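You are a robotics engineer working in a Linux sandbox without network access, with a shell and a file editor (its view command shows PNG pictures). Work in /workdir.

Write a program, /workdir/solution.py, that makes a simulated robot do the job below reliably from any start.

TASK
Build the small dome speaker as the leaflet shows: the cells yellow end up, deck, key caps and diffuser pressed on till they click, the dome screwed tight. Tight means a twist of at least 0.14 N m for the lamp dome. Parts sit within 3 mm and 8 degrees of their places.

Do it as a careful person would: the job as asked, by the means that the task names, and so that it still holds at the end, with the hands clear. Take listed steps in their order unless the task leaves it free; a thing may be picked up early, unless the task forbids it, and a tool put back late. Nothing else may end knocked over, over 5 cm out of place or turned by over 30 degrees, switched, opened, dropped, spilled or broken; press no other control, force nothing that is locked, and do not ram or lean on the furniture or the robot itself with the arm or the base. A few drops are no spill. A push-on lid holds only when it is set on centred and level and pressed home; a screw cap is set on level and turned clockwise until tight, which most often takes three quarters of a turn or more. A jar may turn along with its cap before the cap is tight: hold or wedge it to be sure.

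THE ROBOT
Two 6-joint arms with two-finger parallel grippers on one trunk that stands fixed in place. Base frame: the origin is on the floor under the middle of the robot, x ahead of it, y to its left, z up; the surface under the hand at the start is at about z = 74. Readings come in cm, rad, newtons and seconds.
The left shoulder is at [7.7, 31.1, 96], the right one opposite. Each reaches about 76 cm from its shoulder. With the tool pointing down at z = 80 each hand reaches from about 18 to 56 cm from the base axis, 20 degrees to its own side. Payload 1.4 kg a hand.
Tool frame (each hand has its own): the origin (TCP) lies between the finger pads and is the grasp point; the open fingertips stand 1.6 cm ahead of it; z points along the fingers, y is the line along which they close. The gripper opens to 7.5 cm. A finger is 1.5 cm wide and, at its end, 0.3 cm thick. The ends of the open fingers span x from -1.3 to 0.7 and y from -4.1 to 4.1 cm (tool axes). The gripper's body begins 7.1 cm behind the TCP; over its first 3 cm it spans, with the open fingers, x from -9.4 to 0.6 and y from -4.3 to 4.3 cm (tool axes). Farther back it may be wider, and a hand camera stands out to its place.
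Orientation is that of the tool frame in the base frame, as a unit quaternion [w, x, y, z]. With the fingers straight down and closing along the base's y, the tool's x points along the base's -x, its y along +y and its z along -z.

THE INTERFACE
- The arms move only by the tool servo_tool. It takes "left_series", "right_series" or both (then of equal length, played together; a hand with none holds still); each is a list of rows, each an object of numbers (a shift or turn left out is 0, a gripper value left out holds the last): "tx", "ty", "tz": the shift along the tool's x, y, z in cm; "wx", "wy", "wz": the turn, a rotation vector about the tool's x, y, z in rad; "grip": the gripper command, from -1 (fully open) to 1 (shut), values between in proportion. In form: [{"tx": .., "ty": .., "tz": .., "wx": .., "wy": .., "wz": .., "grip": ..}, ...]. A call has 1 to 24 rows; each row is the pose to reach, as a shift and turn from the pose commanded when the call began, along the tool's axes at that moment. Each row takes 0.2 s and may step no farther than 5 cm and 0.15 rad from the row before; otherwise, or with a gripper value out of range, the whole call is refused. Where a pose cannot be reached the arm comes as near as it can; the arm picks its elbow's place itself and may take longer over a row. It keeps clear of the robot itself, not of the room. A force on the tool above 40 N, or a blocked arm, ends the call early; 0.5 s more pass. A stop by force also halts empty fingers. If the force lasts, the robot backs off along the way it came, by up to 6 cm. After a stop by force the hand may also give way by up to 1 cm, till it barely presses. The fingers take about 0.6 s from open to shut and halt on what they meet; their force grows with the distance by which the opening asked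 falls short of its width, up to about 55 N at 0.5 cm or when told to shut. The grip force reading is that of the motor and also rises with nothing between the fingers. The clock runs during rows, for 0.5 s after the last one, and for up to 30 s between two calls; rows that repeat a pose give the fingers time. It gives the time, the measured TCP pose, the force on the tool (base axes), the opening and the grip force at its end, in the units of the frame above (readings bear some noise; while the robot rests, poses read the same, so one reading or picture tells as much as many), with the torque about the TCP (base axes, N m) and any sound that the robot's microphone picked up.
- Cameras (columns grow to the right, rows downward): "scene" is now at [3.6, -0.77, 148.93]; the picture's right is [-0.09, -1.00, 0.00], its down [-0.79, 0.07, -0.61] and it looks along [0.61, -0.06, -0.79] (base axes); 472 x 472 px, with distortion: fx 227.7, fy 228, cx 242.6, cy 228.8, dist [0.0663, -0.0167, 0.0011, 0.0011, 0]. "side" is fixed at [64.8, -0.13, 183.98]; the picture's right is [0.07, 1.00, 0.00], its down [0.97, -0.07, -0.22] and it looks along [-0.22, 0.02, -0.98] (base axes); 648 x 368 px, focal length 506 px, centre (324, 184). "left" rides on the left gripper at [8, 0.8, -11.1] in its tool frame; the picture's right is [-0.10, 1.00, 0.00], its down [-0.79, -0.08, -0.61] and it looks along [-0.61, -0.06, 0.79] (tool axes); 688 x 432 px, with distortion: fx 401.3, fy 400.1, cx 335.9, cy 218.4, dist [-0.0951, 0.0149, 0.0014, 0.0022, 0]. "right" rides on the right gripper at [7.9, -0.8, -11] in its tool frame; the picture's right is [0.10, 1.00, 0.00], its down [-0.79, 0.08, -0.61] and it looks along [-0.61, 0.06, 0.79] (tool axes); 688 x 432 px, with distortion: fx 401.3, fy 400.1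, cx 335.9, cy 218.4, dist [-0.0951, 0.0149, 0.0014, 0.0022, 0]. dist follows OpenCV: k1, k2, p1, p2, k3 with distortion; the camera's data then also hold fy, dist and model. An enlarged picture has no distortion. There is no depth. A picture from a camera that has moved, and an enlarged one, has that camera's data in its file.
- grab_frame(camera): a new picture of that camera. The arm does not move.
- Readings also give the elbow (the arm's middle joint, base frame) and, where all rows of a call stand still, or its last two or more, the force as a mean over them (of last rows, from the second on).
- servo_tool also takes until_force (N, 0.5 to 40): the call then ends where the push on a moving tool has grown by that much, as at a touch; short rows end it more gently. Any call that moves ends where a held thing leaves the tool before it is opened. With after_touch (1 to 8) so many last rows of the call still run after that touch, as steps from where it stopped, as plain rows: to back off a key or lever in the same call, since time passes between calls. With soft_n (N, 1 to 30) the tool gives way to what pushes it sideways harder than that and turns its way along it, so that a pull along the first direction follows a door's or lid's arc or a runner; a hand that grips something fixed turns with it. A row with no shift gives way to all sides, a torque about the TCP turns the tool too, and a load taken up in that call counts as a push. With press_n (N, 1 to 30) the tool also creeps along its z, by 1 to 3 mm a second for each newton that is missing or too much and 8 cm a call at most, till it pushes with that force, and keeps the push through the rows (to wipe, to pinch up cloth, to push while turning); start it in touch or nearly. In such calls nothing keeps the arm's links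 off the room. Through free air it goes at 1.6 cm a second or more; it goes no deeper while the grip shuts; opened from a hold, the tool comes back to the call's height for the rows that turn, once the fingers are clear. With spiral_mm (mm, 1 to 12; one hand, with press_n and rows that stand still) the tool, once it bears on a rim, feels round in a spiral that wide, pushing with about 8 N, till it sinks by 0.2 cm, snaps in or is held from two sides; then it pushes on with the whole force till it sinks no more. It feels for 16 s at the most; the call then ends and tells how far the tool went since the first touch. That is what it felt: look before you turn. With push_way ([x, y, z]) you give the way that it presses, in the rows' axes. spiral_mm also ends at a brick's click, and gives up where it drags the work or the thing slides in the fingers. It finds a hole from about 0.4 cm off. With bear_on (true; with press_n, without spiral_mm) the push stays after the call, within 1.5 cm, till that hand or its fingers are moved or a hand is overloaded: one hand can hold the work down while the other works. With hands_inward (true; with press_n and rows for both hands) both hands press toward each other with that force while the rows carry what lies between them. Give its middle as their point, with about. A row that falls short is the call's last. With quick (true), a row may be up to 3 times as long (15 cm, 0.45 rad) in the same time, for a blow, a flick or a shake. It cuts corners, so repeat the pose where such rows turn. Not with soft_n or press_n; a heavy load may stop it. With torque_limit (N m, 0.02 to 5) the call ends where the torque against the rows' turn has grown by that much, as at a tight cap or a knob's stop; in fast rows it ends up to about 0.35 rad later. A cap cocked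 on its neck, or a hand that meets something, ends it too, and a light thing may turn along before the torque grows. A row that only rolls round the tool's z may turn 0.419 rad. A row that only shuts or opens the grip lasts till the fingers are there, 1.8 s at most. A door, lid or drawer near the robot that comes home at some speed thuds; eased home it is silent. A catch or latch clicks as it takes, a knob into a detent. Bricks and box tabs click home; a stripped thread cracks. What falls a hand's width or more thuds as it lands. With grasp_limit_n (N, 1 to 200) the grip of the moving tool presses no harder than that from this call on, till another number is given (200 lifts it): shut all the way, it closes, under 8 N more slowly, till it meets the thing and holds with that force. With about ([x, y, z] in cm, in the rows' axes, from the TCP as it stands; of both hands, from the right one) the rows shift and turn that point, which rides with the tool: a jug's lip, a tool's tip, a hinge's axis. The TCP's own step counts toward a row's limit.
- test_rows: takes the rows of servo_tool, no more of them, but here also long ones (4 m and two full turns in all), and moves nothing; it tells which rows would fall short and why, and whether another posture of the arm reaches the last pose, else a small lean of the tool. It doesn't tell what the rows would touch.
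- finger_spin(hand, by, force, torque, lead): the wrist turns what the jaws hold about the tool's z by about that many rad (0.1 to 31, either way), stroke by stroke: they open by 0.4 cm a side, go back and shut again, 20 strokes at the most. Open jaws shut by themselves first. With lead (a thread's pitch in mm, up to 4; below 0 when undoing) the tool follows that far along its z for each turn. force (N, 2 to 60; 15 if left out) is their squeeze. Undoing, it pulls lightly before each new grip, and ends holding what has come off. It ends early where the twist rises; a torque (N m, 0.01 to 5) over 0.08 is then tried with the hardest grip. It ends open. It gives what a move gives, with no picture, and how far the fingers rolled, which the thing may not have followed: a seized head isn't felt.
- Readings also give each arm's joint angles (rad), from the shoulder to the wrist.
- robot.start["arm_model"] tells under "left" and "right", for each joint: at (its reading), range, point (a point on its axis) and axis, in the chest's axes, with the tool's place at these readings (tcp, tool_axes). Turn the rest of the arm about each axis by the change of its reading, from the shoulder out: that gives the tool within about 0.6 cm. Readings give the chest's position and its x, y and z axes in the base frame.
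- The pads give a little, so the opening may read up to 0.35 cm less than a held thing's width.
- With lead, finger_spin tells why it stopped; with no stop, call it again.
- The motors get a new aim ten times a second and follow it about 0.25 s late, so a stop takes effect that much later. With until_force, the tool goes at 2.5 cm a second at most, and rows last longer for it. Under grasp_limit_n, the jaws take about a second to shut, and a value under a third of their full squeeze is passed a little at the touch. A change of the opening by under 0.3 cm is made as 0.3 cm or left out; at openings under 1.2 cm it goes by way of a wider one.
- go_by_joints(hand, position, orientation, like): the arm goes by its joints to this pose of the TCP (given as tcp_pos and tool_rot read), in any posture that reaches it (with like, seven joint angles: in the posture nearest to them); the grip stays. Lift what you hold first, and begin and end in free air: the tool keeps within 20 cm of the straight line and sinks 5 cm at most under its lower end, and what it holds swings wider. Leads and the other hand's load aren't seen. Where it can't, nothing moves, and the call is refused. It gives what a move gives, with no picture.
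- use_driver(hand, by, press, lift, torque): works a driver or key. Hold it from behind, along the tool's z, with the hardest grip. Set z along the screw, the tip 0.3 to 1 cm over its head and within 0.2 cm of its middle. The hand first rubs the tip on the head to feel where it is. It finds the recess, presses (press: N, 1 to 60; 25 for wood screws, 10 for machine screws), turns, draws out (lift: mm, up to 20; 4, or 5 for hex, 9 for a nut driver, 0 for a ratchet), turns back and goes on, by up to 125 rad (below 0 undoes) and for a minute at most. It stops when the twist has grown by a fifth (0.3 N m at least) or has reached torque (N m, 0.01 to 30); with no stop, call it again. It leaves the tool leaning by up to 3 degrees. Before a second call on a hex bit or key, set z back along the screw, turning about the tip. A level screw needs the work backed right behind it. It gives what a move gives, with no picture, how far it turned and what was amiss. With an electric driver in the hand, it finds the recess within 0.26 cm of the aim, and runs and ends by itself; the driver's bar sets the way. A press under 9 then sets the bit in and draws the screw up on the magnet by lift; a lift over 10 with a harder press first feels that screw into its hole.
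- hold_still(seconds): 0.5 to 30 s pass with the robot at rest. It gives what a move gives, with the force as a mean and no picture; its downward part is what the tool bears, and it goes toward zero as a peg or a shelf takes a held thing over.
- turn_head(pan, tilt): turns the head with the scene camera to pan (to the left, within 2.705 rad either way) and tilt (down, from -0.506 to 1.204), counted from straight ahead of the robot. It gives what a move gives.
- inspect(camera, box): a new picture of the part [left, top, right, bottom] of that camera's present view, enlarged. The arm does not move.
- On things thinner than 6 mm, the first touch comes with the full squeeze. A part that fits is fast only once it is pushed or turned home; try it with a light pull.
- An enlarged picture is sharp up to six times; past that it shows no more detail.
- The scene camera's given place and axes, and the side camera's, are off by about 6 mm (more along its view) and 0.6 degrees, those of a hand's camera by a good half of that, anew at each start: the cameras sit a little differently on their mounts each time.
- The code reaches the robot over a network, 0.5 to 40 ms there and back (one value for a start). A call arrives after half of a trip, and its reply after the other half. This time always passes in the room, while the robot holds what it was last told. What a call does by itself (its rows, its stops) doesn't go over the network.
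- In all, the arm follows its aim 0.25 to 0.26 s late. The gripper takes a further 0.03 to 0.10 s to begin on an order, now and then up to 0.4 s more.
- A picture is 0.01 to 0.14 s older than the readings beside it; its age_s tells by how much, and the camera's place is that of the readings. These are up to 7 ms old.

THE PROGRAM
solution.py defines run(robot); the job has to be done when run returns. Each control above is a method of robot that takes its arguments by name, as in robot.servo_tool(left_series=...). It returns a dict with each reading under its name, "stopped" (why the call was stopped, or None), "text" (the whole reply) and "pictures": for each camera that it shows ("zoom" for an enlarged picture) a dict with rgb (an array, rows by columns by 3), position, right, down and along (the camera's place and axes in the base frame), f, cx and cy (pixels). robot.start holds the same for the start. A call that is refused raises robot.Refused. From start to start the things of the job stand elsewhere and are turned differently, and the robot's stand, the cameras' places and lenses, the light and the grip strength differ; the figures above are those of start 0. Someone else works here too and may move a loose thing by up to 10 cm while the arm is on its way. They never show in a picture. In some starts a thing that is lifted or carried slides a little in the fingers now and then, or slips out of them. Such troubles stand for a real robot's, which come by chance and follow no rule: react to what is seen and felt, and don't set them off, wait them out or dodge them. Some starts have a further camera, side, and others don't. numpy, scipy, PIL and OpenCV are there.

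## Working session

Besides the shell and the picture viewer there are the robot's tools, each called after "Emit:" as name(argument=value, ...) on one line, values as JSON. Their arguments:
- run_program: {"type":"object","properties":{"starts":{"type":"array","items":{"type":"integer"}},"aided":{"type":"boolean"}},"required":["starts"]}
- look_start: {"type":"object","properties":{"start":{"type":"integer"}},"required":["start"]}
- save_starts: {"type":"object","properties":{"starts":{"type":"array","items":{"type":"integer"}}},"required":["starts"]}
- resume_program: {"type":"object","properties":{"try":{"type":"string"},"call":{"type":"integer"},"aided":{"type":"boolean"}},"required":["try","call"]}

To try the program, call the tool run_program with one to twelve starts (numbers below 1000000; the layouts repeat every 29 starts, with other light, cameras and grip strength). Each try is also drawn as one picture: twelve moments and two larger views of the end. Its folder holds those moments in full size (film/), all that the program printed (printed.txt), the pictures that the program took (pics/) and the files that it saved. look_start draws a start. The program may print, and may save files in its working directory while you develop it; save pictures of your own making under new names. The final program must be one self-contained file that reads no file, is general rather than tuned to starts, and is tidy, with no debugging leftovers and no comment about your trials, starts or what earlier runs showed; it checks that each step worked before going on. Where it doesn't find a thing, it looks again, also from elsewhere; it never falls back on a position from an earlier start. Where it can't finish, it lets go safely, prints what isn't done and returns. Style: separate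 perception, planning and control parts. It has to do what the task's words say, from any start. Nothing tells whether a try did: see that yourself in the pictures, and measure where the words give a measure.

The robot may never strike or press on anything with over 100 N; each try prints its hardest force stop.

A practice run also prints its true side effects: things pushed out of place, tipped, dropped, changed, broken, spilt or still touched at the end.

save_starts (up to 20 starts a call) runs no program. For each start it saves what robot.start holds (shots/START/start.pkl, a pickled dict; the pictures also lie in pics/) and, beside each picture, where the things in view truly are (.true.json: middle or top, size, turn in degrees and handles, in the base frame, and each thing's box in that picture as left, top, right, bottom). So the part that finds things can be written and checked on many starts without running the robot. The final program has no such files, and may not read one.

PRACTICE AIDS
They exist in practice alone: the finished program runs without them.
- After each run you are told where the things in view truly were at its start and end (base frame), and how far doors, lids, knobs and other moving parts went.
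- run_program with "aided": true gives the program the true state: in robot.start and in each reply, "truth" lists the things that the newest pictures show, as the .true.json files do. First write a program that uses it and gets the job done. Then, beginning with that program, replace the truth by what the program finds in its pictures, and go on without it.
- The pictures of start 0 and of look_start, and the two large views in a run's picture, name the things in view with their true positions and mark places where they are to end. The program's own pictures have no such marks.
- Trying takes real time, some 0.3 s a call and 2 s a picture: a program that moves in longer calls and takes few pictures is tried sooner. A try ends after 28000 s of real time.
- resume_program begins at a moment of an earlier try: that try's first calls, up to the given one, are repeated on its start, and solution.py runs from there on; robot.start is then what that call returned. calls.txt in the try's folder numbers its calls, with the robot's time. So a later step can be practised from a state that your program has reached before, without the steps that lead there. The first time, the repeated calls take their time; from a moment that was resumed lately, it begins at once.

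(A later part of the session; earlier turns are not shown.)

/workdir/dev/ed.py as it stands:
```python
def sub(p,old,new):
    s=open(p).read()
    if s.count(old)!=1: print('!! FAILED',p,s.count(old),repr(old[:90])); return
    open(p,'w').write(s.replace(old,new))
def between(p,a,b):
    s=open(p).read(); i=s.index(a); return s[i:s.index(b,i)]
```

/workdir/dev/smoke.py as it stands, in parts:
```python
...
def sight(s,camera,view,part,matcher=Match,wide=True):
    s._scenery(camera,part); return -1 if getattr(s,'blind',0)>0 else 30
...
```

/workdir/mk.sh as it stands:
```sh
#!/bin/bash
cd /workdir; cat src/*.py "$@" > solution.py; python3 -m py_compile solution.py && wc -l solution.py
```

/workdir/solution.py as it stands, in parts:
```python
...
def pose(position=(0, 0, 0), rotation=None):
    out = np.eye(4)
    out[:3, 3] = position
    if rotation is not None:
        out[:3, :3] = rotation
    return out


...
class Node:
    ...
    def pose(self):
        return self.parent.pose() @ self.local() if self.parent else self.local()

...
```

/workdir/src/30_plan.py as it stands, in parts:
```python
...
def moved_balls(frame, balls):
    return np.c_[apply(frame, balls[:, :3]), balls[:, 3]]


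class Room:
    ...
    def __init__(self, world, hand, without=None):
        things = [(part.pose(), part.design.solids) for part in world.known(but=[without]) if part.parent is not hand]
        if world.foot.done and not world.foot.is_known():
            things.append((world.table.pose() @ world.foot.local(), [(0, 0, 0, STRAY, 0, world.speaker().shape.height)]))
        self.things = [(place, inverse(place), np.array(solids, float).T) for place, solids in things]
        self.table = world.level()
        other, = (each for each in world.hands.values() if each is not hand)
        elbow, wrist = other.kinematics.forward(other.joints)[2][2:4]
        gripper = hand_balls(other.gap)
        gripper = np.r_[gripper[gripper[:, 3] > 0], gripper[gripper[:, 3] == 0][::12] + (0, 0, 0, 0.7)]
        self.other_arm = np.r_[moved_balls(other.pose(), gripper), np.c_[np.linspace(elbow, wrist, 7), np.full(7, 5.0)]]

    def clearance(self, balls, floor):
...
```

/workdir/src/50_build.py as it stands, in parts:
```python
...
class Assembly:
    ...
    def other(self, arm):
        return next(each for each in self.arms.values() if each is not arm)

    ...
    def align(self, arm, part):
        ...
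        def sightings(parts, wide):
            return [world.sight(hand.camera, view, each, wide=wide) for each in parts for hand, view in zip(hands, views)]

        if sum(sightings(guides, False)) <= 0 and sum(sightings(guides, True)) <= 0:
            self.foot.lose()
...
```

```bash
cd /workdir; cat src/10_shape.py src/15_parts.py src/16_specs.py
```

```text
# ======================================================================
# Shapes
# ======================================================================

# Rough looks of the materials (RGB); "any" is a surface of unknown look.
COLOURS = {
    "any": (128, 128, 128), "dark": (42, 43, 47), "black": (25, 26, 26), "slate": (56, 58, 64),
    "white": (150, 148, 142), "steel": (110, 107, 95), "zinc": (75, 72, 61),
    "green": (22, 88, 47), "blue": (38, 58, 100), "yellow": (155, 120, 28),
    "orange": (120, 67, 25), "red": (125, 30, 25), "purple": (68, 54, 98),
    "cyan": (28, 105, 120), "lime": (40, 130, 60), "pink": (125, 45, 100),
    "finger": (45, 43, 42), "ground": (145, 135, 118),
}
COLOUR_ID = {name: index for index, name in enumerate(COLOURS)}
UNKNOWN, GROUND = COLOUR_ID["any"], COLOUR_ID["ground"]


class Shape:
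    """A rigid thing made of turned profiles and convex blocks, in its own frame."""

    def __init__(self):
        self.cones = []    # cx, cy, r0, z0, r1, z1, colour, drilled, weight
        self.rings = []    # cx, cy, r, z, outward r, outward z, weight
        self.blocks = []   # (planes, colour)
        self.lines = []    # (start, end, outward direction, weight)
        self.holes = []    # cx, cy, r
        self.crowns = []   # z and r of a half ball on the axis, whose outline the cones do not give
        self.radius = self.height = 0.0

    def turned(self, profile, at=(0, 0), drilled=False, weight=1.0):
        """Adds a body of revolution.

        The profile lists (r, z, colour up to the next point[, weight of the edge]) and
        runs outward along the bottom, up the outside and inward along the top.
        """
        points = np.array([p[:2] for p in profile], float)
        self.radius = max(self.radius, np.hypot(*at) + points[:, 0].max())
        self.height = max(self.height, points[:, 1].max())
        steps = np.diff(points, axis=0)
        normals = unit(np.c_[steps[:, 1], -steps[:, 0]])
        for i in range(len(steps)):
            self.cones.append((*at, *points[i], *points[i + 1], COLOUR_ID[profile[i][2]], drilled, weight))
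        for i, (r, z) in enumerate(points):
            outward = unit(normals[max(i - 1, 0)] + normals[min(i, len(steps) - 1)])
            ring_weight = weight * (profile[i][3] if len(profile[i]) > 3 else 1.0)
            if r > 0 and ring_weight > 0:
                self.rings.append((*at, r, z, *outward, ring_weight))
        return self

    def hole(self, at, radius, bottom, top, colour):
        self.holes.append((*at, radius))
        return self.turned([(radius, top, colour), (radius, bottom, colour, 0.5)], at)

    def crown(self, z, radius, colour):
        self.crowns.append((z, radius))
        arc = np.linspace(0, np.pi / 2, 9)
        return self.turned([(radius * np.cos(a), z + radius * np.sin(a), colour) for a in arc], weight=0.0)

    def block(self, corners, colour, edges=(), weight=1.0):
        corners = np.asarray(corners, float)
        self.radius = max(self.radius, np.hypot(*corners[:, :2].T).max())
        self.height = max(self.height, corners[:, 2].max())
        planes = np.unique(np.round(ConvexHull(corners).equations, 5), axis=0)
        self.blocks.append((planes, COLOUR_ID[colour]))
        for i, j in edges:
            middle = (corners[i] + corners[j]) / 2
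            touching = np.abs(planes[:, :3] @ middle + planes[:, 3]) < 1e-3
            if touching.any():
                self.lines.append((corners[i], corners[j], unit(planes[touching, :3].sum(0)), weight))
        return self

    def box(self, at, half, bottom, top, colour, weight=1.0):
        corners = [(at[0] + sx * half[0], at[1] + sy * half[1], z)
                   for z in (top, bottom) for sx, sy in ((1, 1), (-1, 1), (-1, -1), (1, -1))]
        edges = [(i, (i + 1) % 4) for i in range(4)]
        if top - bottom > 0.3:
            edges += [(i, i + 4) for i in range(4)] + [(i + 4, (i + 1) % 4 + 4) for i in range(4)]
        return self.block(corners, colour, edges, weight)

    def add(self, other, shift):
        x, y, z = shift
        self.cones += [(cx + x, cy + y, r0, z0 + z, r1, z1 + z, *rest) for cx, cy, r0, z0, r1, z1, *rest in other.cones]
        self.rings += [(cx + x, cy + y, r, level + z, *rest) for cx, cy, r, level, *rest in other.rings]
        self.blocks += [(planes - np.outer(planes[:, :3] @ shift, (0, 0, 0, 1)), colour)
                        for planes, colour in other.blocks]
        self.lines += [(start + shift, end + shift, *rest) for start, end, *rest in other.lines]
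        self.holes += [(cx + x, cy + y, r) for cx, cy, r in other.holes]
        self.crowns += [(level + z, r) for level, r in other.crowns]
        self.radius, self.height = max(self.radius, np.hypot(x, y) + other.radius), max(self.height, z + other.height)

    def core(self):
        """The turned bodies on the axis alone, which look the same at every heading."""
        core = Shape()
        core.cones, core.rings = ([row for row in rows if row[0] == row[1] == 0] for rows in (self.cones, self.rings))
        core.radius, core.height = self.radius, max(max(cone[3], cone[5]) for cone in core.cones)
        core.crowns = self.crowns
        return core

    def details(self):
        """The same bodies with only those edges that show the heading."""
        details = copy(self)
        details.rings = [ring for ring in self.rings if ring[0] or ring[1]]
        details.cones = [cone if cone[0] or cone[1] else (*cone[:-1], 0.0) for cone in self.cones]
        return details

    def main_colour(self):
        _, _, r0, z0, r1, z1, colours, _, _ = np.array(self.cones, float).T
        return int(np.bincount(colours.astype(int), (r0 + r1) * np.hypot(r1 - r0, z1 - z0))[1:].argmax()) + 1

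    def corners(self):
        """Points on the rims of a cylinder around the shape."""
        angles = np.arange(12) * np.pi / 6
        return np.array([(self.radius * np.cos(a), self.radius * np.sin(a), z)
                         for a in angles for z in (0, self.height)])

    def resting(self, spot, heading, lean):
        """The pose in which the shape leans toward heading and touches a floor, with its middle over a spot on it."""
        height = self.height / 2 * abs(np.cos(lean)) + self.radius * np.sin(lean)
        return upright(*spot, heading) @ pose((0, 0, height), rot((0, lean, 0))) @ pose((0, 0, -self.height / 2))

    def at_rest(self, frame, floor):
        """The pose near frame in which the shape stands, lies or stands on its head on a floor."""
        quarters = round(lean_of(frame) / QUARTER)
        heading = np.arctan2(frame[1, 2], frame[0, 2]) if quarters == 1 else heading_of(frame)
        return self.resting((*apply(frame, (0, 0, self.height / 2))[:2], floor), heading, quarters * QUARTER)

    def cast(self, eye, rays):
        """For rays eye + t * ray: the t of the first hit (inf for none) and the colour there."""
        best = np.full(len(rays), np.inf)
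        colour = np.full(len(rays), GROUND)
        if self.cones:
            hits, colours = self._cast_cones(eye, rays)
            first = hits.argmin(1)
            best = hits[np.arange(len(rays)), first]
            colour = np.where(np.isfinite(best), colours[first], GROUND)
        for planes, block_colour in self.blocks:
            slope = rays @ planes[:, :3].T
            slope = np.where(np.abs(slope) < 1e-9, 1e-9, slope)
            t = -(planes[:, :3] @ eye + planes[:, 3]) / slope
            enter = np.where(slope < 0, t, -np.inf).max(1)
            leave = np.where(slope > 0, t, np.inf).min(1)
            hit = (enter < leave) & (enter > 0) & (enter < best)
            best = np.where(hit, enter, best)
            colour = np.where(hit, block_colour, colour)
        return best, colour

    def _cast_cones(self, eye, rays):
        cx, cy, r0, z0, r1, z1, colours, drilled, _ = np.array(self.cones, float).T
        dx, dy, dz = (rays[:, i:i + 1] for i in range(3))
        ox, oy, flat = eye[0] - cx, eye[1] - cy, np.abs(z1 - z0) < 1e-6
        slope = (r1 - r0) / np.where(flat, 1.0, z1 - z0)
        radius = r0 + slope * (eye[2] - z0)
        a = dx * dx + dy * dy - (slope * dz) ** 2
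        b = ox * dx + oy * dy - radius * slope * dz
        c = ox * ox + oy * oy - radius * radius
        hits = np.full(a.shape, np.inf)
        with np.errstate(invalid="ignore", divide="ignore"):
            root = np.sqrt(b * b - a * c)
            for sign in (-1, 1):
                t = np.where(flat, (z0 - eye[2]) / dz, (-b + sign * root) / a)
                z, r = eye[2] + t * dz, np.hypot(ox + t * dx, oy + t * dy)
                inside = np.where(flat, (r - r0) * (r - r1) <= 0, (z - z0) * (z - z1) <= 0) & (t > 0)
                for hx, hy, hr in self.holes:
                    inside &= (drilled == 0) | (np.hypot(eye[0] + t * dx - hx, eye[1] + t * dy - hy) > hr)
                hits = np.where(inside & (t < hits), t, hits)
        return hits, colours.astype(int)

    def edges(self, eye, spacing):
        """Samples of all edges and outlines seen from eye, hidden ones included.

        Returns points, directions along the edge, outward directions, weights and edge numbers.
        """
        runs = []
        for cx, cy, r, z, out_r, out_z, weight in self.rings:
            count = int(np.clip(2 * np.pi * r / spacing, 10, 160))
            angle = np.arange(count) * 2 * np.pi / count
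            c, s, one = np.cos(angle), np.sin(angle), np.ones(count)
            runs.append((np.c_[cx + r * c, cy + r * s, z * one], np.c_[-s, c, 0 * one],
                         np.c_[out_r * c, out_r * s, out_z * one], weight * one))
        for start, end, outward, weight in self.lines + self._outlines(eye):
            length = np.linalg.norm(end - start) / spacing
            count = int(np.clip(length, 1, 60))
            share = (np.arange(count)[:, None] + 0.5) / count
            runs.append((start + share * (end - start), np.tile(unit(end - start), (count, 1)),
                         np.tile(outward, (count, 1)), np.full(count, weight * min(1.0, length))))
        numbers = np.concatenate([np.full(len(run[0]), i) for i, run in enumerate(runs)])
        return (*(np.concatenate(column) for column in zip(*runs)), numbers)

    def _outlines(self, eye):
        lines = []
        for cx, cy, r0, z0, r1, z1, _, _, weight in self.cones:
            if z1 - z0 < 0.12 or weight == 0:
                continue
            out_r, out_z = unit((z1 - z0, r0 - r1))
            cosine = (r0 - out_z * (eye[2] - z0) / out_r) / (np.hypot(eye[0] - cx, eye[1] - cy) + 1e-9)
            if abs(cosine) >= 1:
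                continue
            for sign in (-1, 1):
                angle = np.arctan2(eye[1] - cy, eye[0] - cx) + sign * np.arccos(cosine)
                c, s = np.cos(angle), np.sin(angle)
                lines.append((np.array([cx + r0 * c, cy + r0 * s, z0]), np.array([cx + r1 * c, cy + r1 * s, z1]),
                              np.array([out_r * c, out_r * s, out_z]), weight))
        for z, r in self.crowns:
            middle, angles = np.array([0, 0, z]), np.linspace(0, 2 * np.pi, 49)
            sine = r / np.linalg.norm(eye - middle)
            circle = np.c_[np.sqrt(max(1 - sine ** 2, 0)) * np.c_[np.cos(angles), np.sin(angles)], np.full(49, sine)]
            rim = circle @ turn_between((0, 0, 1), eye - middle).T
            lines += [(middle + r * a, middle + r * b, unit(a + b), 1.0) for a, b in zip(rim, rim[1:]) if a[2] > 0]
        return lines


TABLE, TRAY_FLOOR, TRAY_RIM = 74.0, 0.4, 1.4
POST_X, POST_TOP, SHOULDER = 3.2, 10.5, 5.48
CUP_X, CUP_Y, CUP_TOP, FOOT_FLOOR, FOOT_LEDGE = 1.35, -2.0, 3.22, 1.82, 1.0
STEM_X, STEM_Y, DECK_FLOOR, DECK_SEAT = 1.9, -3.29, 1.0, 9.52


def foot_shape():
    shape = Shape().turned([(0, 0.4, "dark"), (4.68, 0.4, "dark", 0.6), (4.68, FOOT_LEDGE, "dark"),
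                            (4.33, FOOT_LEDGE, "dark", 0.5), (4.33, 1.6, "dark"),
                            (4.13, FOOT_FLOOR, "dark"), (0, FOOT_FLOOR, "dark")])
    for side in (-1, 1):
        shape.turned([(0.58, FOOT_FLOOR, "dark"), (0.58, SHOULDER, "dark"), (0.29, SHOULDER, "steel"),
                      (0.29, 10.38, "any"), (0.16, POST_TOP, "any"), (0, POST_TOP, "any")], (side * POST_X, 0))
        shape.turned([(1.285, FOOT_FLOOR, "white"), (1.285, CUP_TOP, "white"), (1.03, CUP_TOP, "white"),
                      (0.91, 3.1, "any"), (0.91, FOOT_FLOOR, "dark")], (side * CUP_X, CUP_Y))
    return shape


def cell_shape():
    return Shape().turned([(0, 0, "blue"), (0.875, 0, "blue"), (0.875, 2.7, "yellow"), (0.89, 3.35, "yellow"),
                           (0.35, 3.35, "any"), (0.35, 3.45, "any"), (0, 3.45, "any")])


def board_shape():
    shape = Shape().turned([(0, 0, "green"), (4, 0, "green", 0.5), (4, 0.16, "green"), (0, 0.16, "green")],
                           drilled=True)
    for side in (-1, 1):
        shape.hole((side * POST_X, 0), 0.35, 0, 0.16, "green")
    shape.box((0, 0), (0.92, 0.93), 0.16, 1.5, "steel", 0.5)
    for at, half in (((-0.2, -2.56), (0.59, 0.45)), ((-2.24, -1.56), (0.35, 0.25)),
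                     ((1.86, -1.56), (0.25, 0.45)), ((0, 2.3), (0.5, 0.3))):
        shape.box(at, half, 0.16, 0.28, "black")
    return shape


def spacer_shape():
    return Shape().turned([(0.34, 0, "orange"), (0.645, 0, "orange"), (0.645, 1.6, "orange"),
                           (0.42, 1.6, "orange"), (0.34, 1.52, "orange"), (0.34, 0, "orange", 0)])


def driver_shape():
    shape = Shape().turned([(0, 0, "zinc"), (4, 0, "zinc", 0.5), (4, 0.3, "zinc"), (2.5, 0.3, "any"),
                            (1.6, 1.06, "black", 0), (1.69, 1.06, "black"), (1.69, 1.94, "black"),
                            (1.6, 2.0, "black", 0), (0, 2.0, "black")], drilled=True)
    for side in (-1, 1):
        shape.hole((side * POST_X, 0), 0.34, 0, 0.3, "zinc")
    # The strokes of its label, "4 ohm", show its heading better than the holes do.
    for left, right, low, high in ((-0.8, -0.68, -0.27, 0.26), (-1.03, -0.8, -0.18, -0.07), (0.03, 0.16, -0.26, 0.28),
                                   *[(x, x + 0.12, -0.26, 0.13) for x in (0.275, 0.47, 0.69, 0.91)]):
        shape.box(((left + right) / 2, (low + high) / 2), ((right - left) / 2, (high - low) / 2), 2.0, 2.02, "white")
    return shape.turned([(0.21, 2.0, "white", 0), (0.21, 2.02, "white"), (0.09, 2.02, "white", 0.5)], (-0.22, -0.06))


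def grille_shape():
    return Shape().turned([(4.4, 0, "slate"), (4.7, 0, "slate"), (4.7, 9, "slate"), (4.4, 9, "slate"),
                           (4.4, 0, "slate", 0)])


def deck_shape():
    top = DECK_FLOOR
    shape = Shape().turned([(0, 0, "dark"), (4.3, 0, "dark", 0.3), (4.3, 0.4, "dark", 0), (4.7, 0.4, "dark"),
                            (4.7, top, "dark"), (2.45, top, "dark"), (2.45, 2.0, "dark"), (2.35, 2.1, "dark"),
                            (2.1, 2.1, "dark"), (2.1, top, "dark"), (0.29, top, "dark"), (0.29, 1.8, "dark"),
                            (0.22, 1.87, "dark"), (0, 1.87, "dark")], drilled=True)
    for side, colour in ((-1, "red"), (1, "yellow")):
        shape.hole((side * POST_X, 0), 0.34, 0, top, "dark")
        shape.turned([(0.2, top, colour), (0.2, 1.5, colour), (0.14, 1.56, colour), (0, 1.56, colour)],
                     (side * STEM_X, STEM_Y))
    for i, colour in enumerate(("red", "orange", "yellow", "lime", "cyan", "blue", "purple", "pink")):
        at = 1.65 * np.array([np.cos(i * np.pi / 4), np.sin(i * np.pi / 4)])
        shape.box(at, (0.22, 0.22), top, top + 0.06, colour)
    return shape


def cap_shape(colour):
    return Shape().turned([(0, 0.6, colour), (0.24, 0.6, colour, 0), (0.24, 0, colour), (0.595, 0, colour),
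                           (0.595, 1.0, colour), (0.5, 1.1, colour), (0, 1.1, colour)])


def diffuser_shape():
    return Shape().turned([(0, 0, "white"), (1.1, 0, "white"), (1.1, 2.72, "white", 0.2), (0.56, 3.77, "white"),
                           (0, 3.77, "white")])


def dome_shape():
    wall = [(0, 0, "purple"), (2.83, 0, "purple"), (2.83, 1.2, "purple", 0.3), (2.82, 1.2, "purple", 0),
            (2.82, 3.62, "purple", 0)]
    return Shape().turned(wall).crown(3.62, 2.82, "purple")


# A finger in the tool's frame, from its tip up: z, x of its slanted edge, and how far its inner
# and outer faces lie beyond the opening. Its straight edge is at x = FINGER_BACK.
FINGER = np.array([(1.55, -0.5, -0.04, 0.26), (-1.1, -2.92, 0.04, 0.72), (-3.5, -5.12, 0.2, 1.72),
                   (-5.0, -7.2, 0.3, 2.7), (-6.9, -9.4, 0.3, 2.9)])
FINGERTIP, FINGER_BACK, FULL_GAP = np.array([0, 0, 1.55]), 0.6, 7.5


def fingers_shape(gap):
    shape = Shape()
    for side in (-1, 1):
        for level in range(len(FINGER) - 1):
            corners = [(x, side * (gap / 2 + y), z) for z, front, inner, outer in FINGER[level:level + 2]
                       for x, y in ((FINGER_BACK, inner), (FINGER_BACK, outer), (front, outer), (front, inner))]
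            edges = [(i, i + 4) for i in range(4)] * (level < 2) + [(i, (i + 1) % 4) for i in range(4)] * (level < 1)
            shape.block(corners, "finger", edges)
    return shape


@dataclass
class Design:
    """What is known of a part beforehand, in its own frame."""

    name: str
    shape: Shape
    solids: list            # x, y, inner radius, outer radius, bottom, top
    width: float            # between the jaws
    grip_height: float      # of the fingertips
    seat: tuple = (0, 0, 0)  # in the foot's frame
    entry: float = 0.0      # how far over its seat it meets what guides it
    keyed: bool = False     # its heading matters
    clicks: bool = False
    proud: float = 0.0      # how far over its seat it rests before it is pressed or screwed home
    topples: int = 0        # by how many quarter turns a fall may leave it from standing


def designs():
    """The parts in the leaflet's order."""
    board_top = SHOULDER + 0.16
    deck_top = DECK_SEAT + DECK_FLOOR
    foot = [(0, 0, 0, 4.7, 0, FOOT_FLOOR)]
    for side in (-1, 1):
        foot += [(side * POST_X, 0, 0, 0.58, 0, SHOULDER), (side * POST_X, 0, 0, 0.29, 0, POST_TOP),
                 (side * CUP_X, CUP_Y, 0, 1.29, 0, CUP_TOP)]
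    deck = [(0, 0, 0, 4.7, 0, DECK_FLOOR), (0, 0, 2.1, 2.45, 0, 2.1), (0, 0, 0, 0.29, 0, 1.87)]
    deck += [(side * STEM_X, STEM_Y, 0, 0.2, 0, 1.56) for side in (-1, 1)]
    return [
        Design("foot", foot_shape(), foot, 0.58, 8.0, keyed=True),
        *[Design("cell", cell_shape(), [(0, 0, 0, 0.88, 0, 3.45)], 1.75, 2.0,
                 (side * CUP_X, CUP_Y, FOOT_FLOOR), CUP_TOP - FOOT_FLOOR, topples=2) for side in (-1, 1)],
        Design("board", board_shape(), [(0, 0, 0, 4, 0, 0.2), (0, 0, 0, 0.95, 0, 1.5)], 2.0, 0.5,
               (0, 0, SHOULDER), POST_TOP - SHOULDER, keyed=True),
        *[Design("spacer", spacer_shape(), [(0, 0, 0, 0.645, 0, 1.6)], 1.29, 0.45,
                 (side * POST_X, 0, board_top), POST_TOP - board_top, topples=1) for side in (-1, 1)],
        Design("driver", driver_shape(), [(0, 0, 0, 4, 0, 0.3), (0, 0, 0, 1.69, 0, 1.95)], 3.38, 1.05,
               (0, 0, board_top + 1.6), POST_TOP - board_top - 1.6, keyed=True),
        Design("grille", grille_shape(), [(0, 0, 4.4, 4.7, 0, 9)], 0.42, 7.3,
               (0, 0, FOOT_LEDGE), FOOT_FLOOR - FOOT_LEDGE),
        Design("deck", deck_shape(), deck, 4.9, 1.25, (0, 0, DECK_SEAT), POST_TOP - DECK_SEAT,
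               keyed=True, clicks=True, proud=0.1),
        *[Design(colour + " key cap", cap_shape(colour), [(0, 0, 0, 0.6, 0, 1.1)], 1.19, 0.3,
                 (side * STEM_X, STEM_Y, deck_top), 0.65, clicks=True, proud=0.1, topples=2)
          for side, colour in ((-1, "red"), (1, "yellow"))],
        Design("diffuser", diffuser_shape(), [(0, 0, 0, 1.1, 0, 3.8)], 2.2, 1.4, (0, 0, deck_top - 0.08), 1.0,
               clicks=True, proud=0.2, topples=1),
        Design("dome", dome_shape(), [(0, 0, 0, 2.83, 0, 5.2), (0, 0, 0, 2.3, 0, 6.4)], 5.64, 2.1,
               (0, 0, deck_top), 1.1, proud=0.6, topples=1),
    ]
```

```bash
cd /workdir; cat src/20_view.py src/22_fit.py; ./mk.sh; awk 'length>120{print FILENAME":"FNR": "length}' src/*.py; python3 -m pyflakes solution.py 2>&1 | head
```

```text
# ======================================================================
# Perception
# ======================================================================

OPPONENTS = np.array([[1 / 3, 1 / 3, 1 / 3], [1.3, -1.3, 0], [0.5, 0.5, -1]], np.float32)


def tone(rgb):
    """Log brightness and two colour contrasts, which shadows hardly change."""
    return np.log(np.asarray(rgb, np.float32) + 10) @ OPPONENTS.T


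TONES = tone(list(COLOURS.values()))


class View:
    """One picture with its lens; frame is the camera's pose in the base frame as it is read."""

    def __init__(self, picture):
        self.rgb = picture["rgb"]
        self.height, self.width = self.rgb.shape[:2]
        self.focal = np.array([picture["f"], picture.get("fy", picture["f"])], float)
        self.centre = np.array([picture["cx"], picture["cy"]], float) - 0.5
        self.dist = np.array(picture.get("dist", np.zeros(5)), float)
        axes = np.c_[picture["right"], picture["down"], picture["along"]]
        self.frame = pose(picture["position"], rot(rotvec(axes)))
        self._blurred = {}

    def project(self, points):
        """Pixels of points given in the camera's frame."""
        points = np.asarray(points, float)
        depth = np.maximum(points[..., 2], 0.1)
        x, y = np.clip(points[..., 0] / depth, -2, 2), np.clip(points[..., 1] / depth, -2, 2)
        k1, k2, p1, p2, k3 = self.dist
        r2 = np.minimum(x * x + y * y, 2.5)
        gain = 1 + r2 * (k1 + r2 * (k2 + r2 * k3))
        bent = np.stack([x * gain + 2 * p1 * x * y + p2 * (r2 + 2 * x * x),
                         y * gain + p1 * (r2 + 2 * y * y) + 2 * p2 * x * y], -1)
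        return bent * self.focal + self.centre

    def rays(self, pixels):
        """Directions in the camera's frame, scaled to unit depth."""
        pixels = np.asarray(pixels, float)
        rays = np.ones(pixels.shape[:-1] + (3,))
        rays[..., :2] = (pixels - self.centre) / self.focal
        for _ in range(6 if self.dist.any() else 0):
            rays[..., :2] += (pixels - self.project(rays)) / self.focal
        return rays

    def contains(self, pixels, margin=3):
        return ((pixels >= margin) & (pixels <= np.array([self.width, self.height]) - 1 - margin)).all(-1)

    def blurred(self, blur):
        if blur not in self._blurred:
            self._blurred[blur] = cv2.GaussianBlur(self.rgb.astype(np.float32), (0, 0), blur)
        return self._blurred[blur]

    def grain(self, blur):
        """The edge strength below which a peak may be mere noise."""
        if ("grain", blur) not in self._blurred:
            steps = np.linalg.norm(np.diff(tone(self.blurred(blur)[::4]), axis=1), axis=-1)
            self._blurred["grain", blur] = 0.03 + 3.5 * np.hypot(blur, 1.0) * float(np.median(steps))
        return self._blurred["grain", blur]

    def sample(self, pixels, blur):
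        return self._read(self.blurred(blur), pixels)

    def tones(self, pixels, blur):
        if ("tones", blur) not in self._blurred:
            self._blurred["tones", blur] = tone(self.blurred(blur))
        return self._read(self._blurred["tones", blur], pixels)

    @staticmethod
    def _read(image, pixels):
        flat = pixels.reshape(len(pixels), -1, 2).astype(np.float32)
        values = cv2.remap(image, flat, None, cv2.INTER_LINEAR, borderMode=cv2.BORDER_REPLICATE)
        return values.reshape(pixels.shape[:-1] + (3,))


def cast_scene(bodies, rays):
    """First hits of camera rays among (shape, pose in the camera's frame) pairs."""
    best, colour = np.full(len(rays), np.inf), np.full(len(rays), GROUND)
    for shape, frame in bodies:
        t, found = shape.cast(inverse(frame)[:3, 3], rays @ frame[:3, :3])
        colour = np.where(t < best, found, colour)
        best = np.minimum(t, best)
    return best, colour


class Outline:
    """The edges of a shape that a view should show, with the contrast expected across each."""

    def __init__(self, view, shape, frame, others=(), spacing=7.0):
        self.view = view
        pixel = max(frame[2, 3], 5.0) / view.focal[0]
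        points, along, outward, weights, numbers = shape.edges(inverse(frame)[:3, 3], spacing * pixel)
        bodies = [(shape, frame), *others]
        placed = apply(frame, points)
        keep = (placed[:, 2] > 2) & view.contains(view.project(placed))
        keep[keep] = cast_scene(bodies, apply(frame, points + 0.012 * outward)[keep])[0] > 0.998
        self.points, self.along = points[keep], along[keep]
        self.weights, self.numbers = weights[keep], numbers[keep]
        self.count = len(self.points)
        if not self.count:
            return
        pixels, normals = self.place(frame)
        sides = [cast_scene(bodies, view.rays(pixels + s * 1.5 * normals)) for s in (-1, 1)]
        (depth_a, colour_a), (depth_b, colour_b) = sides
        contrast = TONES[colour_b] - TONES[colour_a]
        size = np.linalg.norm(contrast, axis=1)
        known = (colour_a != UNKNOWN) & (colour_b != UNKNOWN) & (size > 0.4)
        self.contrast = unit(contrast) * known[:, None]
        step = np.abs(np.minimum(depth_a, 1e3) - np.minimum(depth_b, 1e3)) > 0.25 + 6 * pixel
        self.weights = self.weights * np.where(known, 1.0, np.where(step | (colour_a != colour_b), 0.6, 0.3))

    def place(self, frame):
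        """Pixels of the samples and the edge normals there."""
        pixels = self.view.project(apply(frame, self.points))
        tangents = unit(self.view.project(apply(frame, self.points + 0.01 * self.along)) - pixels)
        return pixels, np.c_[tangents[:, 1], -tangents[:, 0]]

    def response(self, gradients):
        """How well tone gradients (samples x ... x 3) match the expected contrasts."""
        contrast = self.contrast.reshape((self.count,) + (1,) * (gradients.ndim - 2) + (3,))
        size = np.linalg.norm(gradients, axis=-1)
        signed = np.maximum((gradients * contrast).sum(-1), 0.25 * size)
        return np.where(contrast.any(-1), signed, size)

    def profiles(self, frame, reach, blur):
        """Edge strength along each normal, averaged over a short stretch of the edge."""
        pixels, normals = self.place(frame)
        stride = max(1.0, 0.7 * blur)
        count = int(np.ceil(reach / stride)) + 2
        offsets = np.arange(-count, count + 1) * stride
        tangents = np.c_[-normals[:, 1], normals[:, 0]]
        grid = (pixels[:, None, None] + offsets[None, :, None, None] * normals[:, None, None]
                + np.array([-2.0, 0.0, 2.0])[None, None, :, None] * tangents[:, None, None])
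        values = self.view.sample(grid, blur).mean(2)
        # The logarithm draws an edge toward its dark side, so the finest search does without it.
        values = tone(values) if reach > 6 else values / (values.mean(1, keepdims=True) + 10) @ OPPONENTS.T
        gradients = (values[:, 2:] - values[:, :-2]) * np.hypot(blur, 1.0) / stride
        return offsets[1:-1], self.response(gradients) * self.view.contains(grid[:, 1:-1, 1], 1)

    def peaks(self, frame, reach, blur, keep):
        """For each sample the offsets of the strongest edges along its normal and a trust in each."""
        offsets, strength = self.profiles(frame, reach, blur)
        left, middle, right = strength[:, :-2], strength[:, 1:-1], strength[:, 2:]
        heights = middle * ((middle >= left) & (middle > right))
        best = np.argsort(-heights, 1)[:, :keep]
        a, b, c, height = (np.take_along_axis(x, best, 1) for x in (left, middle, right, heights))
        fraction = np.clip(0.5 * (a - c) / np.minimum(a - 2 * b + c, -1e-6), -0.5, 0.5)
        floor = self.view.grain(blur)
        trust = height ** 2 / (height ** 2 + floor ** 2) * (0.5 + 0.5 * height / (height + 0.2))
        return offsets[1:-1][best] + fraction * (offsets[1] - offsets[0]), trust

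    def slopes(self, frame):
        """Motion of each sample along its normal per step of the shape along its own axes."""
        pixels, normals = self.place(frame)
        moved = [self.view.project(apply(nudged(frame, 1e-4 * step), self.points)) for step in np.eye(6)]
        return np.stack([((m - pixels) * normals).sum(1) for m in moved], 1) / 1e-4


def descend(outline, frame, prior, reach, blur, steps, widths):
    """Pulls each trial step onto the nearby edges; returns the best step, its score and its information.

    prior is (step to the expected pose, information about it), both along the shape's axes.
    """
    offsets, trust = outline.peaks(frame, reach, blur, 5 if reach > 6 else 2)
    slopes, (expected, certainty) = outline.slopes(frame), prior
    for width in widths:
        miss = offsets[None] - (steps @ slopes.T)[..., None]
        merit = trust[None] * np.exp(-0.5 * (miss / width) ** 2)
        best = merit.argmax(2)[..., None]
        weights = np.take_along_axis(merit, best, 2)[..., 0] * outline.weights
        miss = np.take_along_axis(miss, best, 2)[..., 0]
        information = (slopes.T[None] * weights[:, None]) @ slopes / max(width, 1.0) ** 2
        pull = (weights * miss) @ slopes / max(width, 1.0) ** 2 + (expected - steps) @ certainty
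        steps = steps + np.linalg.solve(information + certainty, pull[..., None])[..., 0]
    stray = steps - expected
    scores = weights.sum(1) - 0.5 * ((stray @ certainty) * stray).sum(1)
    winner = scores.argmax()
    return steps[winner], scores[winner], information[winner]


class Match:
    """A shape laid onto a picture: its pose in the camera's frame and how well it agrees."""

    def __init__(self, view, shape, frame, spread, others=()):
        """Looks for the shape near frame; spread is the covariance of that guess along its own axes."""
        self.view, self.shape, self.others = view, shape, others
        self.frame, self.score, self.samples, self.information = frame, 0.0, 0.0, np.zeros((6, 6))
        certainty, random = np.linalg.inv(spread), np.random.default_rng(0)
        outline = Outline(view, shape, frame, others)
        if outline.count < 12:
            return
        slopes = outline.slopes(frame)
        doubt = 3 * np.sqrt(np.percentile(((slopes @ spread) * slopes).sum(1), 90))
        if doubt > 24:
            self._slide(spread)
        for reach, blur, trials, widths in ((24, 1.5, 150, (5, 4, 3, 3, 2, 2, 1.5, 1.5)),
                                            (10, 1.2, 60, (3, 2, 2, 1.5, 1.2, 1.2)), (4, 1.0, 1, (1.5, 1, 1, 1))):
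            if reach > max(10, 2.4 * doubt):
                continue
            if self.frame is not frame:
                outline = Outline(view, shape, self.frame, others)
            if outline.count < 12:
                return
            slopes = outline.slopes(self.frame)
            scatter = np.linalg.inv(slopes.T @ slopes * 6 / (outline.count * (0.45 * reach) ** 2) + certainty)
            steps = random.normal(size=(trials, 6)) @ np.linalg.cholesky(scatter).T
            steps[0] = 0
            prior = difference(self.frame, frame), certainty
            step, score, self.information = descend(outline, self.frame, prior, reach, blur, steps, widths)
            self.frame = nudged(self.frame, step)
        self.samples = outline.weights.sum()
        self.score = score / self.samples

    def _slide(self, spread):
        """Moves the shape across the picture to where its edges and colours agree best."""
        middle = np.array([0, 0, self.shape.height / 2])
        here = self.view.project(apply(self.frame, middle))
        slopes = np.array([self.view.project(apply(nudged(self.frame, 1e-4 * step), middle)) - here
                           for step in np.eye(6)]).T / 1e-4
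        scatter = slopes @ spread @ slopes.T + 9 * np.eye(2)
        shifts, scores = slide_scores(self.view, self.shape, self.frame, self.others,
                                      min(3.5 * np.sqrt(np.diag(scatter).max()), 260))
        scores -= 0.005 * ((shifts @ np.linalg.inv(scatter)) * shifts).sum(1)
        self.frame = nudged(self.frame, spread @ slopes.T @ np.linalg.solve(scatter, shifts[scores.argmax()]))

    def merit(self):
        return self.score * min(1.0, 0.1 + 1.2 * self.colour_score())

    def colour_score(self):
        pixels, colours = surface_samples(self.view, self.shape, self.frame, self.others)
        return float(colour_agreement(self.view.tones(pixels, 1.0), colours).mean()) if len(pixels) else 0.5


def surface_samples(view, shape, frame, others, count=40):
    """Pixels that should show the shape, with the colour of each."""
    corners = view.project(apply(frame, shape.corners()))
    grid = np.meshgrid(*np.linspace(corners.min(0), corners.max(0), 18).T)
    pixels = np.stack(grid, -1).reshape(-1, 2)
    pixels = pixels[view.contains(pixels)]
    rays = view.rays(pixels)
    depth, colours = cast_scene([(shape, frame)], rays)
    keep = np.flatnonzero((depth < cast_scene(others, rays)[0]) & (colours != UNKNOWN))
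    keep = np.random.default_rng(0).permutation(keep)[:count]
    return pixels[keep], colours[keep]


def colour_agreement(tones, colours):
    """From 0 to 1, for tones (samples x ... x 3) against one colour for each sample."""
    expected = TONES[colours].reshape((len(colours),) + (1,) * (tones.ndim - 2) + (3,))
    vivid = np.linalg.norm(expected[..., 1:], axis=-1)
    hue = expected[..., 1:] / (vivid[..., None] + 1e-6)
    miss = tones - expected
    fading = (miss[..., 1:] * hue).sum(-1)
    turning = miss[..., 1] * hue[..., 1] - miss[..., 2] * hue[..., 0]
    return np.exp(-0.5 * ((miss[..., 0] / 0.8) ** 2 + (fading / (0.18 + 0.32 * vivid)) ** 2
                          + (turning / (0.17 + 0.08 * vivid)) ** 2))


def slide_scores(view, shape, frame, others, reach):
    """Shifts of the shape's image by up to reach pixels, and how well the picture agrees with each."""
    size = view.focal[0] * shape.radius / max(frame[2, 3], 5.0)
    blur = float(max(np.clip(np.round(size / 16), 2, 4), np.ceil(reach / 70)))
    line = np.arange(-np.ceil(reach / blur), np.ceil(reach / blur) + 1) * blur
    shifts = np.stack(np.meshgrid(line, line), -1).reshape(-1, 2).astype(np.float32)
    scores = np.zeros(len(shifts))
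    outline = Outline(view, shape, frame, others, spacing=float(np.clip(size / 4, 4, 24)))
    if outline.count:
        pixels, normals = outline.place(frame)
        across, along = (view.tones((pixels + blur * way)[:, None] + shifts, blur)
                         - view.tones((pixels - blur * way)[:, None] + shifts, blur)
                         for way in (normals, normals[:, ::-1] * (1, -1)))
        strength = np.maximum(outline.response(across) - np.linalg.norm(along, axis=-1), 0)
        half = np.where(outline.contrast.any(1), 0.2, 0.06)[:, None]
        scores += outline.weights @ (strength / (strength + half)) / outline.weights.sum()
    pixels, colours = surface_samples(view, shape, frame, others)
    if len(pixels):
        scores += 0.5 * colour_agreement(view.tones(pixels[:, None] + shifts, blur), colours).mean(0)
    return shifts, scores


def coloured_spots(views, shape, level):
    """The spots of a grid on the table near which some (view, camera pose) pairs show the colour of a shape."""
    square = np.stack(np.meshgrid(*[np.linspace(-5.5, 5.5, 28)] * 2, [0.2 + min(shape.height, 2) / 2]), -1)
    for spot in np.array(list(product(range(24, 72, 9), range(-66, 56, 9), [level]))):
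        view, camera = most_central(views, spot + (0, 0, shape.height / 2))
        pixels = view.project(apply(inverse(camera), spot + square.reshape(1, -1, 3)))
        agreement = colour_agreement(view.tones(pixels, 1.0), np.array([shape.core().main_colour()]))
        if offside(view, camera, spot) < 1.1 and agreement.max() > 0.6:
            yield spot


def search_near(views, shape, spots, rests, others, keep_off=True):
    """Matches of a shape near some spots, each with its pose in the base frame.

    views are (view, camera pose) pairs; rests are the poses in which the shape may rest on a spot, each with
    how far it may be tilted from that; others are the (shape, pose) pairs of the things known to be there.
    """
    seeds = [(*seed, tilt) for spot in spots for rest, tilt in rests
             for seed in _seeds(views, shape.core(), shifted(rest, spot))]
    taken = [(apply(place, (0, 0, other.height / 2))[:2], other.radius) for other, place in others if keep_off]
    matches = []
    for _, place, view, camera, tilt in sorted(seeds, key=lambda seed: -seed[0]):
        middle = apply(place, (0, 0, shape.height / 2))
        is_free = all(np.hypot(*(middle[:2] - at)) > 0.7 * (radius + shape.radius) for at, radius in taken)
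        is_new = all(np.linalg.norm((place - other)[:3, 3]) > 0.7 or place[:3, 2] @ other[:3, 2] < 0.95
                     for _, other in matches)
        if is_free and is_new and len(matches) < 6 + len(rests):
            hiding = [(other, inverse(camera) @ other_place) for other, other_place in others]
            spread = spread_about(place, middle, (0.3, 0.3, 0.3 + 3 * tilt, 0.03 + tilt, 0.03 + tilt, 0.15))
            match = match_any_heading(view, shape, inverse(camera) @ place, spread, hiding)
            match.score *= min(1.0, match.samples / (1 + 0.7 * Outline(view, shape, match.frame).weights.sum()))
            matches.append((match, camera @ match.frame))
    return matches


def offside(view, camera, point):
    """How far from the middle of a picture a point shows; 1 at its border."""
    return np.abs(2 * view.project(apply(inverse(camera), point)) / (view.width, view.height) - 1).max()


def most_central(views, point):
    return min(views, key=lambda entry: offside(*entry[:2], point))


def _seeds(views, shape, place):
    """The likeliest places of a round shape within a few cm of a pose, at the same height."""
    middle = apply(place, (0, 0, shape.height / 2))
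    view, camera = most_central(views, middle)
    frame = inverse(camera) @ place
    scale = view.focal[0] / frame[2, 3]
    shifts, scores = slide_scores(view, shape, frame, (), 5.2 * scale)
    for _ in range(2):
        best = shifts[scores.argmax()]
        ray = camera[:3, :3] @ view.rays(view.project(apply(inverse(camera), middle)) + best)
        found = camera[:3, 3] + ray * (middle[2] - camera[2, 3]) / ray[2]
        yield scores.max(), shifted(place, found - middle), view, camera
        scores = scores * (np.linalg.norm(shifts - best, axis=1) > 1.5 * shape.radius * scale)


def match_any_heading(view, shape, frame, spread, others):
    """Matches a shape whose turn about its own axis may be far from that of frame."""
    plain, details = Match(view, shape, frame, spread, others), shape.details()
    if not details.rings:
        return plain
    core = Match(view, shape.core(), frame, spread, others)
    if core.score < 0.25:
        return plain

    def support(outline, trial):
        if not outline.count:
            return 0.0
        return outline.peaks(trial, 1, 1.2, 1)[1][:, 0] @ outline.weights / (outline.weights.sum() + 10)

    trials = []
    for sector in range(0, 360, 24):
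        outline = Outline(view, details, core.frame @ upright(0, 0, 0, sector * DEG), others, spacing=5.0)
        trials += [(support(outline, core.frame @ upright(0, 0, 0, yaw)), yaw)
                   for yaw in (sector + np.arange(-12, 12, 3)) * DEG]
    yaws = []
    for _, yaw in sorted(trials, reverse=True):
        if len(yaws) < 3 and all(abs(wrap(yaw - other)) > 15 * DEG for other in yaws):
            yaws.append(yaw)
    near = variances(0.15, 0.15, 0.15, 0.02, 0.02, 0.04)
    matches = [Match(view, shape, core.frame @ upright(0, 0, 0, yaw), near, others) for yaw in yaws] + [plain]
    # Of headings that look alike, the one nearer to the guess wins.
    return max(matches, key=lambda match: support(Outline(view, details, match.frame, others, 5.0), match.frame)
               * (1 + 0.03 * np.cos(yaw_of(inverse(frame) @ match.frame))))
2219 solution.py
src/30_plan.py:51: 121
src/50_build.py:193: 122
python3.13: No module named pyflakes
```

```bash
cd /workdir; cat > /tmp/e2.py <<'EOF'
exec(open('dev/ed.py').read())
sub('src/30_plan.py','''        self.other_arm = np.r_[moved_balls(other.pose(), gripper), np.c_[np.linspace(elbow, wrist, 7), np.full(7, 5.0)]]
''','''        forearm = np.c_[np.linspace(elbow, wrist, 7), np.full(7, 5.0)]
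        self.other_arm = np.r_[moved_balls(other.pose(), gripper), forearm]
''')
sub('src/50_build.py','''            return [world.sight(hand.camera, view, each, wide=wide) for each in parts for hand, view in zip(hands, views)]
''','''            return [world.sight(hand.camera, view, each, wide=wide)
                    for each in parts for hand, view in zip(hands, views)]
''')
EOF
python3 /tmp/e2.py; ./mk.sh; cat > dev/unused.py <<'EOF'
import ast,re,collections
s=open('/workdir/solution.py').read(); t=ast.parse(s)
names=collections.Counter(re.findall(r'[A-Za-z_]\w*',s))
for n in ast.walk(t):
    if isinstance(n,(ast.FunctionDef,ast.ClassDef)) and names[n.name]<2: print('def',n.name)
    if isinstance(n,ast.Name) and isinstance(n.ctx,ast.Store) and names[n.id]<2: print('var',n.id,n.lineno)
    if isinstance(n,ast.Attribute) and isinstance(n.ctx,ast.Store):
        if not any(isinstance(m,ast.Attribute) and m.attr==n.attr and isinstance(m.ctx,ast.Load) for m in ast.walk(t)): print('attr',n.attr,n.lineno)
    if isinstance(n,ast.FunctionDef):
        loads={m.id for m in ast.walk(n) if isinstance(m,ast.Name) and isinstance(m.ctx,ast.Load)}
        for a in n.args.args:
            if a.arg not in loads and a.arg!='self': print('arg',n.name,a.arg)
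        for m in ast.walk(n):
            if isinstance(m,ast.Name) and isinstance(m.ctx,ast.Store) and m.id not in loads and m.id!='_': print('local',n.name,m.id)
EOF
python3 dev/unused.py; (python3 dev/smoke.py 3 0 > /tmp/a.txt 2>&1 & python3 dev/smoke.py 11 0 fall > /tmp/b.txt 2>&1; wait); tail -5 /tmp/a.txt; tail -40 /tmp/b.txt
```

```text
2221 solution.py
def __getitem__
attr numbers 641
attr force 1015
The speaker is built.
561 36s
  T 67 the cell slipped out of the fingers
fell cell 3.141592653589793
  T 98 the cell slipped out of the fingers
  T 104 the cell is not where it was
  T 174 the cell slipped out of the fingers
fell cell 3.1415926202697837
  T 204 the cell slipped out of the fingers
  T 235 the board slipped out of the fingers
  T 260 the spacer slipped out of the fingers
fell spacer 1.5707963267948966
  T 272 the spacer cannot be seen from nearby
  T 282 the spacer cannot be seen from nearby
  T 292 the spacer cannot be seen from nearby
  T 302 the spacer cannot be seen from nearby
  T 312 the spacer cannot be seen from nearby
  T 322 the spacer cannot be seen from nearby
  T 332 the spacer cannot be seen from nearby
  T 342 the spacer cannot be seen from nearby
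  T 352 the spacer cannot be seen from nearby
  T 362 the spacer cannot be seen from nearby
  T 372 the spacer cannot be seen from nearby
Stopped because the spacer cannot be seen from nearby. Not done: fit the spacer, fit the spacer, fit the driver, fit the grille, fit the deck, fit the red key cap, fit the yellow key cap, fit the diffuser, fit the dome, screw the dome tight.
381 30s
```

```bash
cd /workdir; grep -n "numbers\|\.force" -r src dev/tail.py dev/faults.py | cut -c1-200; grep -n "Hand\.\|def " dev/tail.py | head -60
```

```text
src/10_shape.py:173:        Returns points, directions along the edge, outward directions, weights and edge numbers.
src/10_shape.py:188:        numbers = np.concatenate([np.full(len(run[0]), i) for i, run in enumerate(runs)])
src/10_shape.py:189:        return (*(np.concatenate(column) for column in zip(*runs)), numbers)
src/20_view.py:98:        points, along, outward, weights, numbers = shape.edges(inverse(frame)[:3, 3], spacing * pixel)
src/20_view.py:104:        self.weights, self.numbers = weights[keep], numbers[keep]
src/25_world.py:105:        self.force, self.torque = np.array(reply[self.side + "_ft_force"]), np.array(reply[self.side + "_torque"])
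dev/tail.py:76:_wrap(Arm,'lower',lambda s,r,goal,point,height,*a,**k: say('lower',s.hand.side[0],'to %.2f left %.2f'%(height,r),'miss',apply(s.hand.pose(),point)-apply(goal,point),difference(goal,s.ha
dev/tail.py:90:    with open('steps.txt','a') as f: print(DBG.calls,s.hand.side[0],len(commands),'read',s.hand.reading[:3,3],'lag',(s.hand.reading-s.command)[:3,3],difference(s.command,s.hand.reading)
8:def say(*a):
10:def _ti(s,*a):
14:def _su(s,*a):
21:    def __init__(s,robot): s._r=robot; s.start=robot.start; s.Refused=robot.Refused
22:    def __getattr__(s,n):
24:        def g(**k):
32:def _truth_of(part):
37:def _mi(s,*a,**k): _M(s,*a,**k); s.guess=a[2]; DBG.last=s; DBG.all.append(s)
39:def _draw(view,m,ok):
49:def _vi(s,p): _V(s,p); s.serial=DBG.pics
52:def _side(camera): return camera.parent.side[0] if camera.parent else 'h'
53:def _sight(s,camera,view,part,*a,**k):
63:def _sf(s,camera,view,owner):
68:def _wrap(cls,name,show):
70:    def g(s,*a,**k):
73:def _ht(tool): return '%s h%.0f t%.0f'%(tool[:3,3],np.degrees(np.arctan2(-tool[0,1],tool[1,1])),np.degrees(np.arcsin(-tool[2,0])))
80:def _step(name):
82:    def g(s,part):
88:def _play(s,commands,*a,**k):
94:def run(robot):
```

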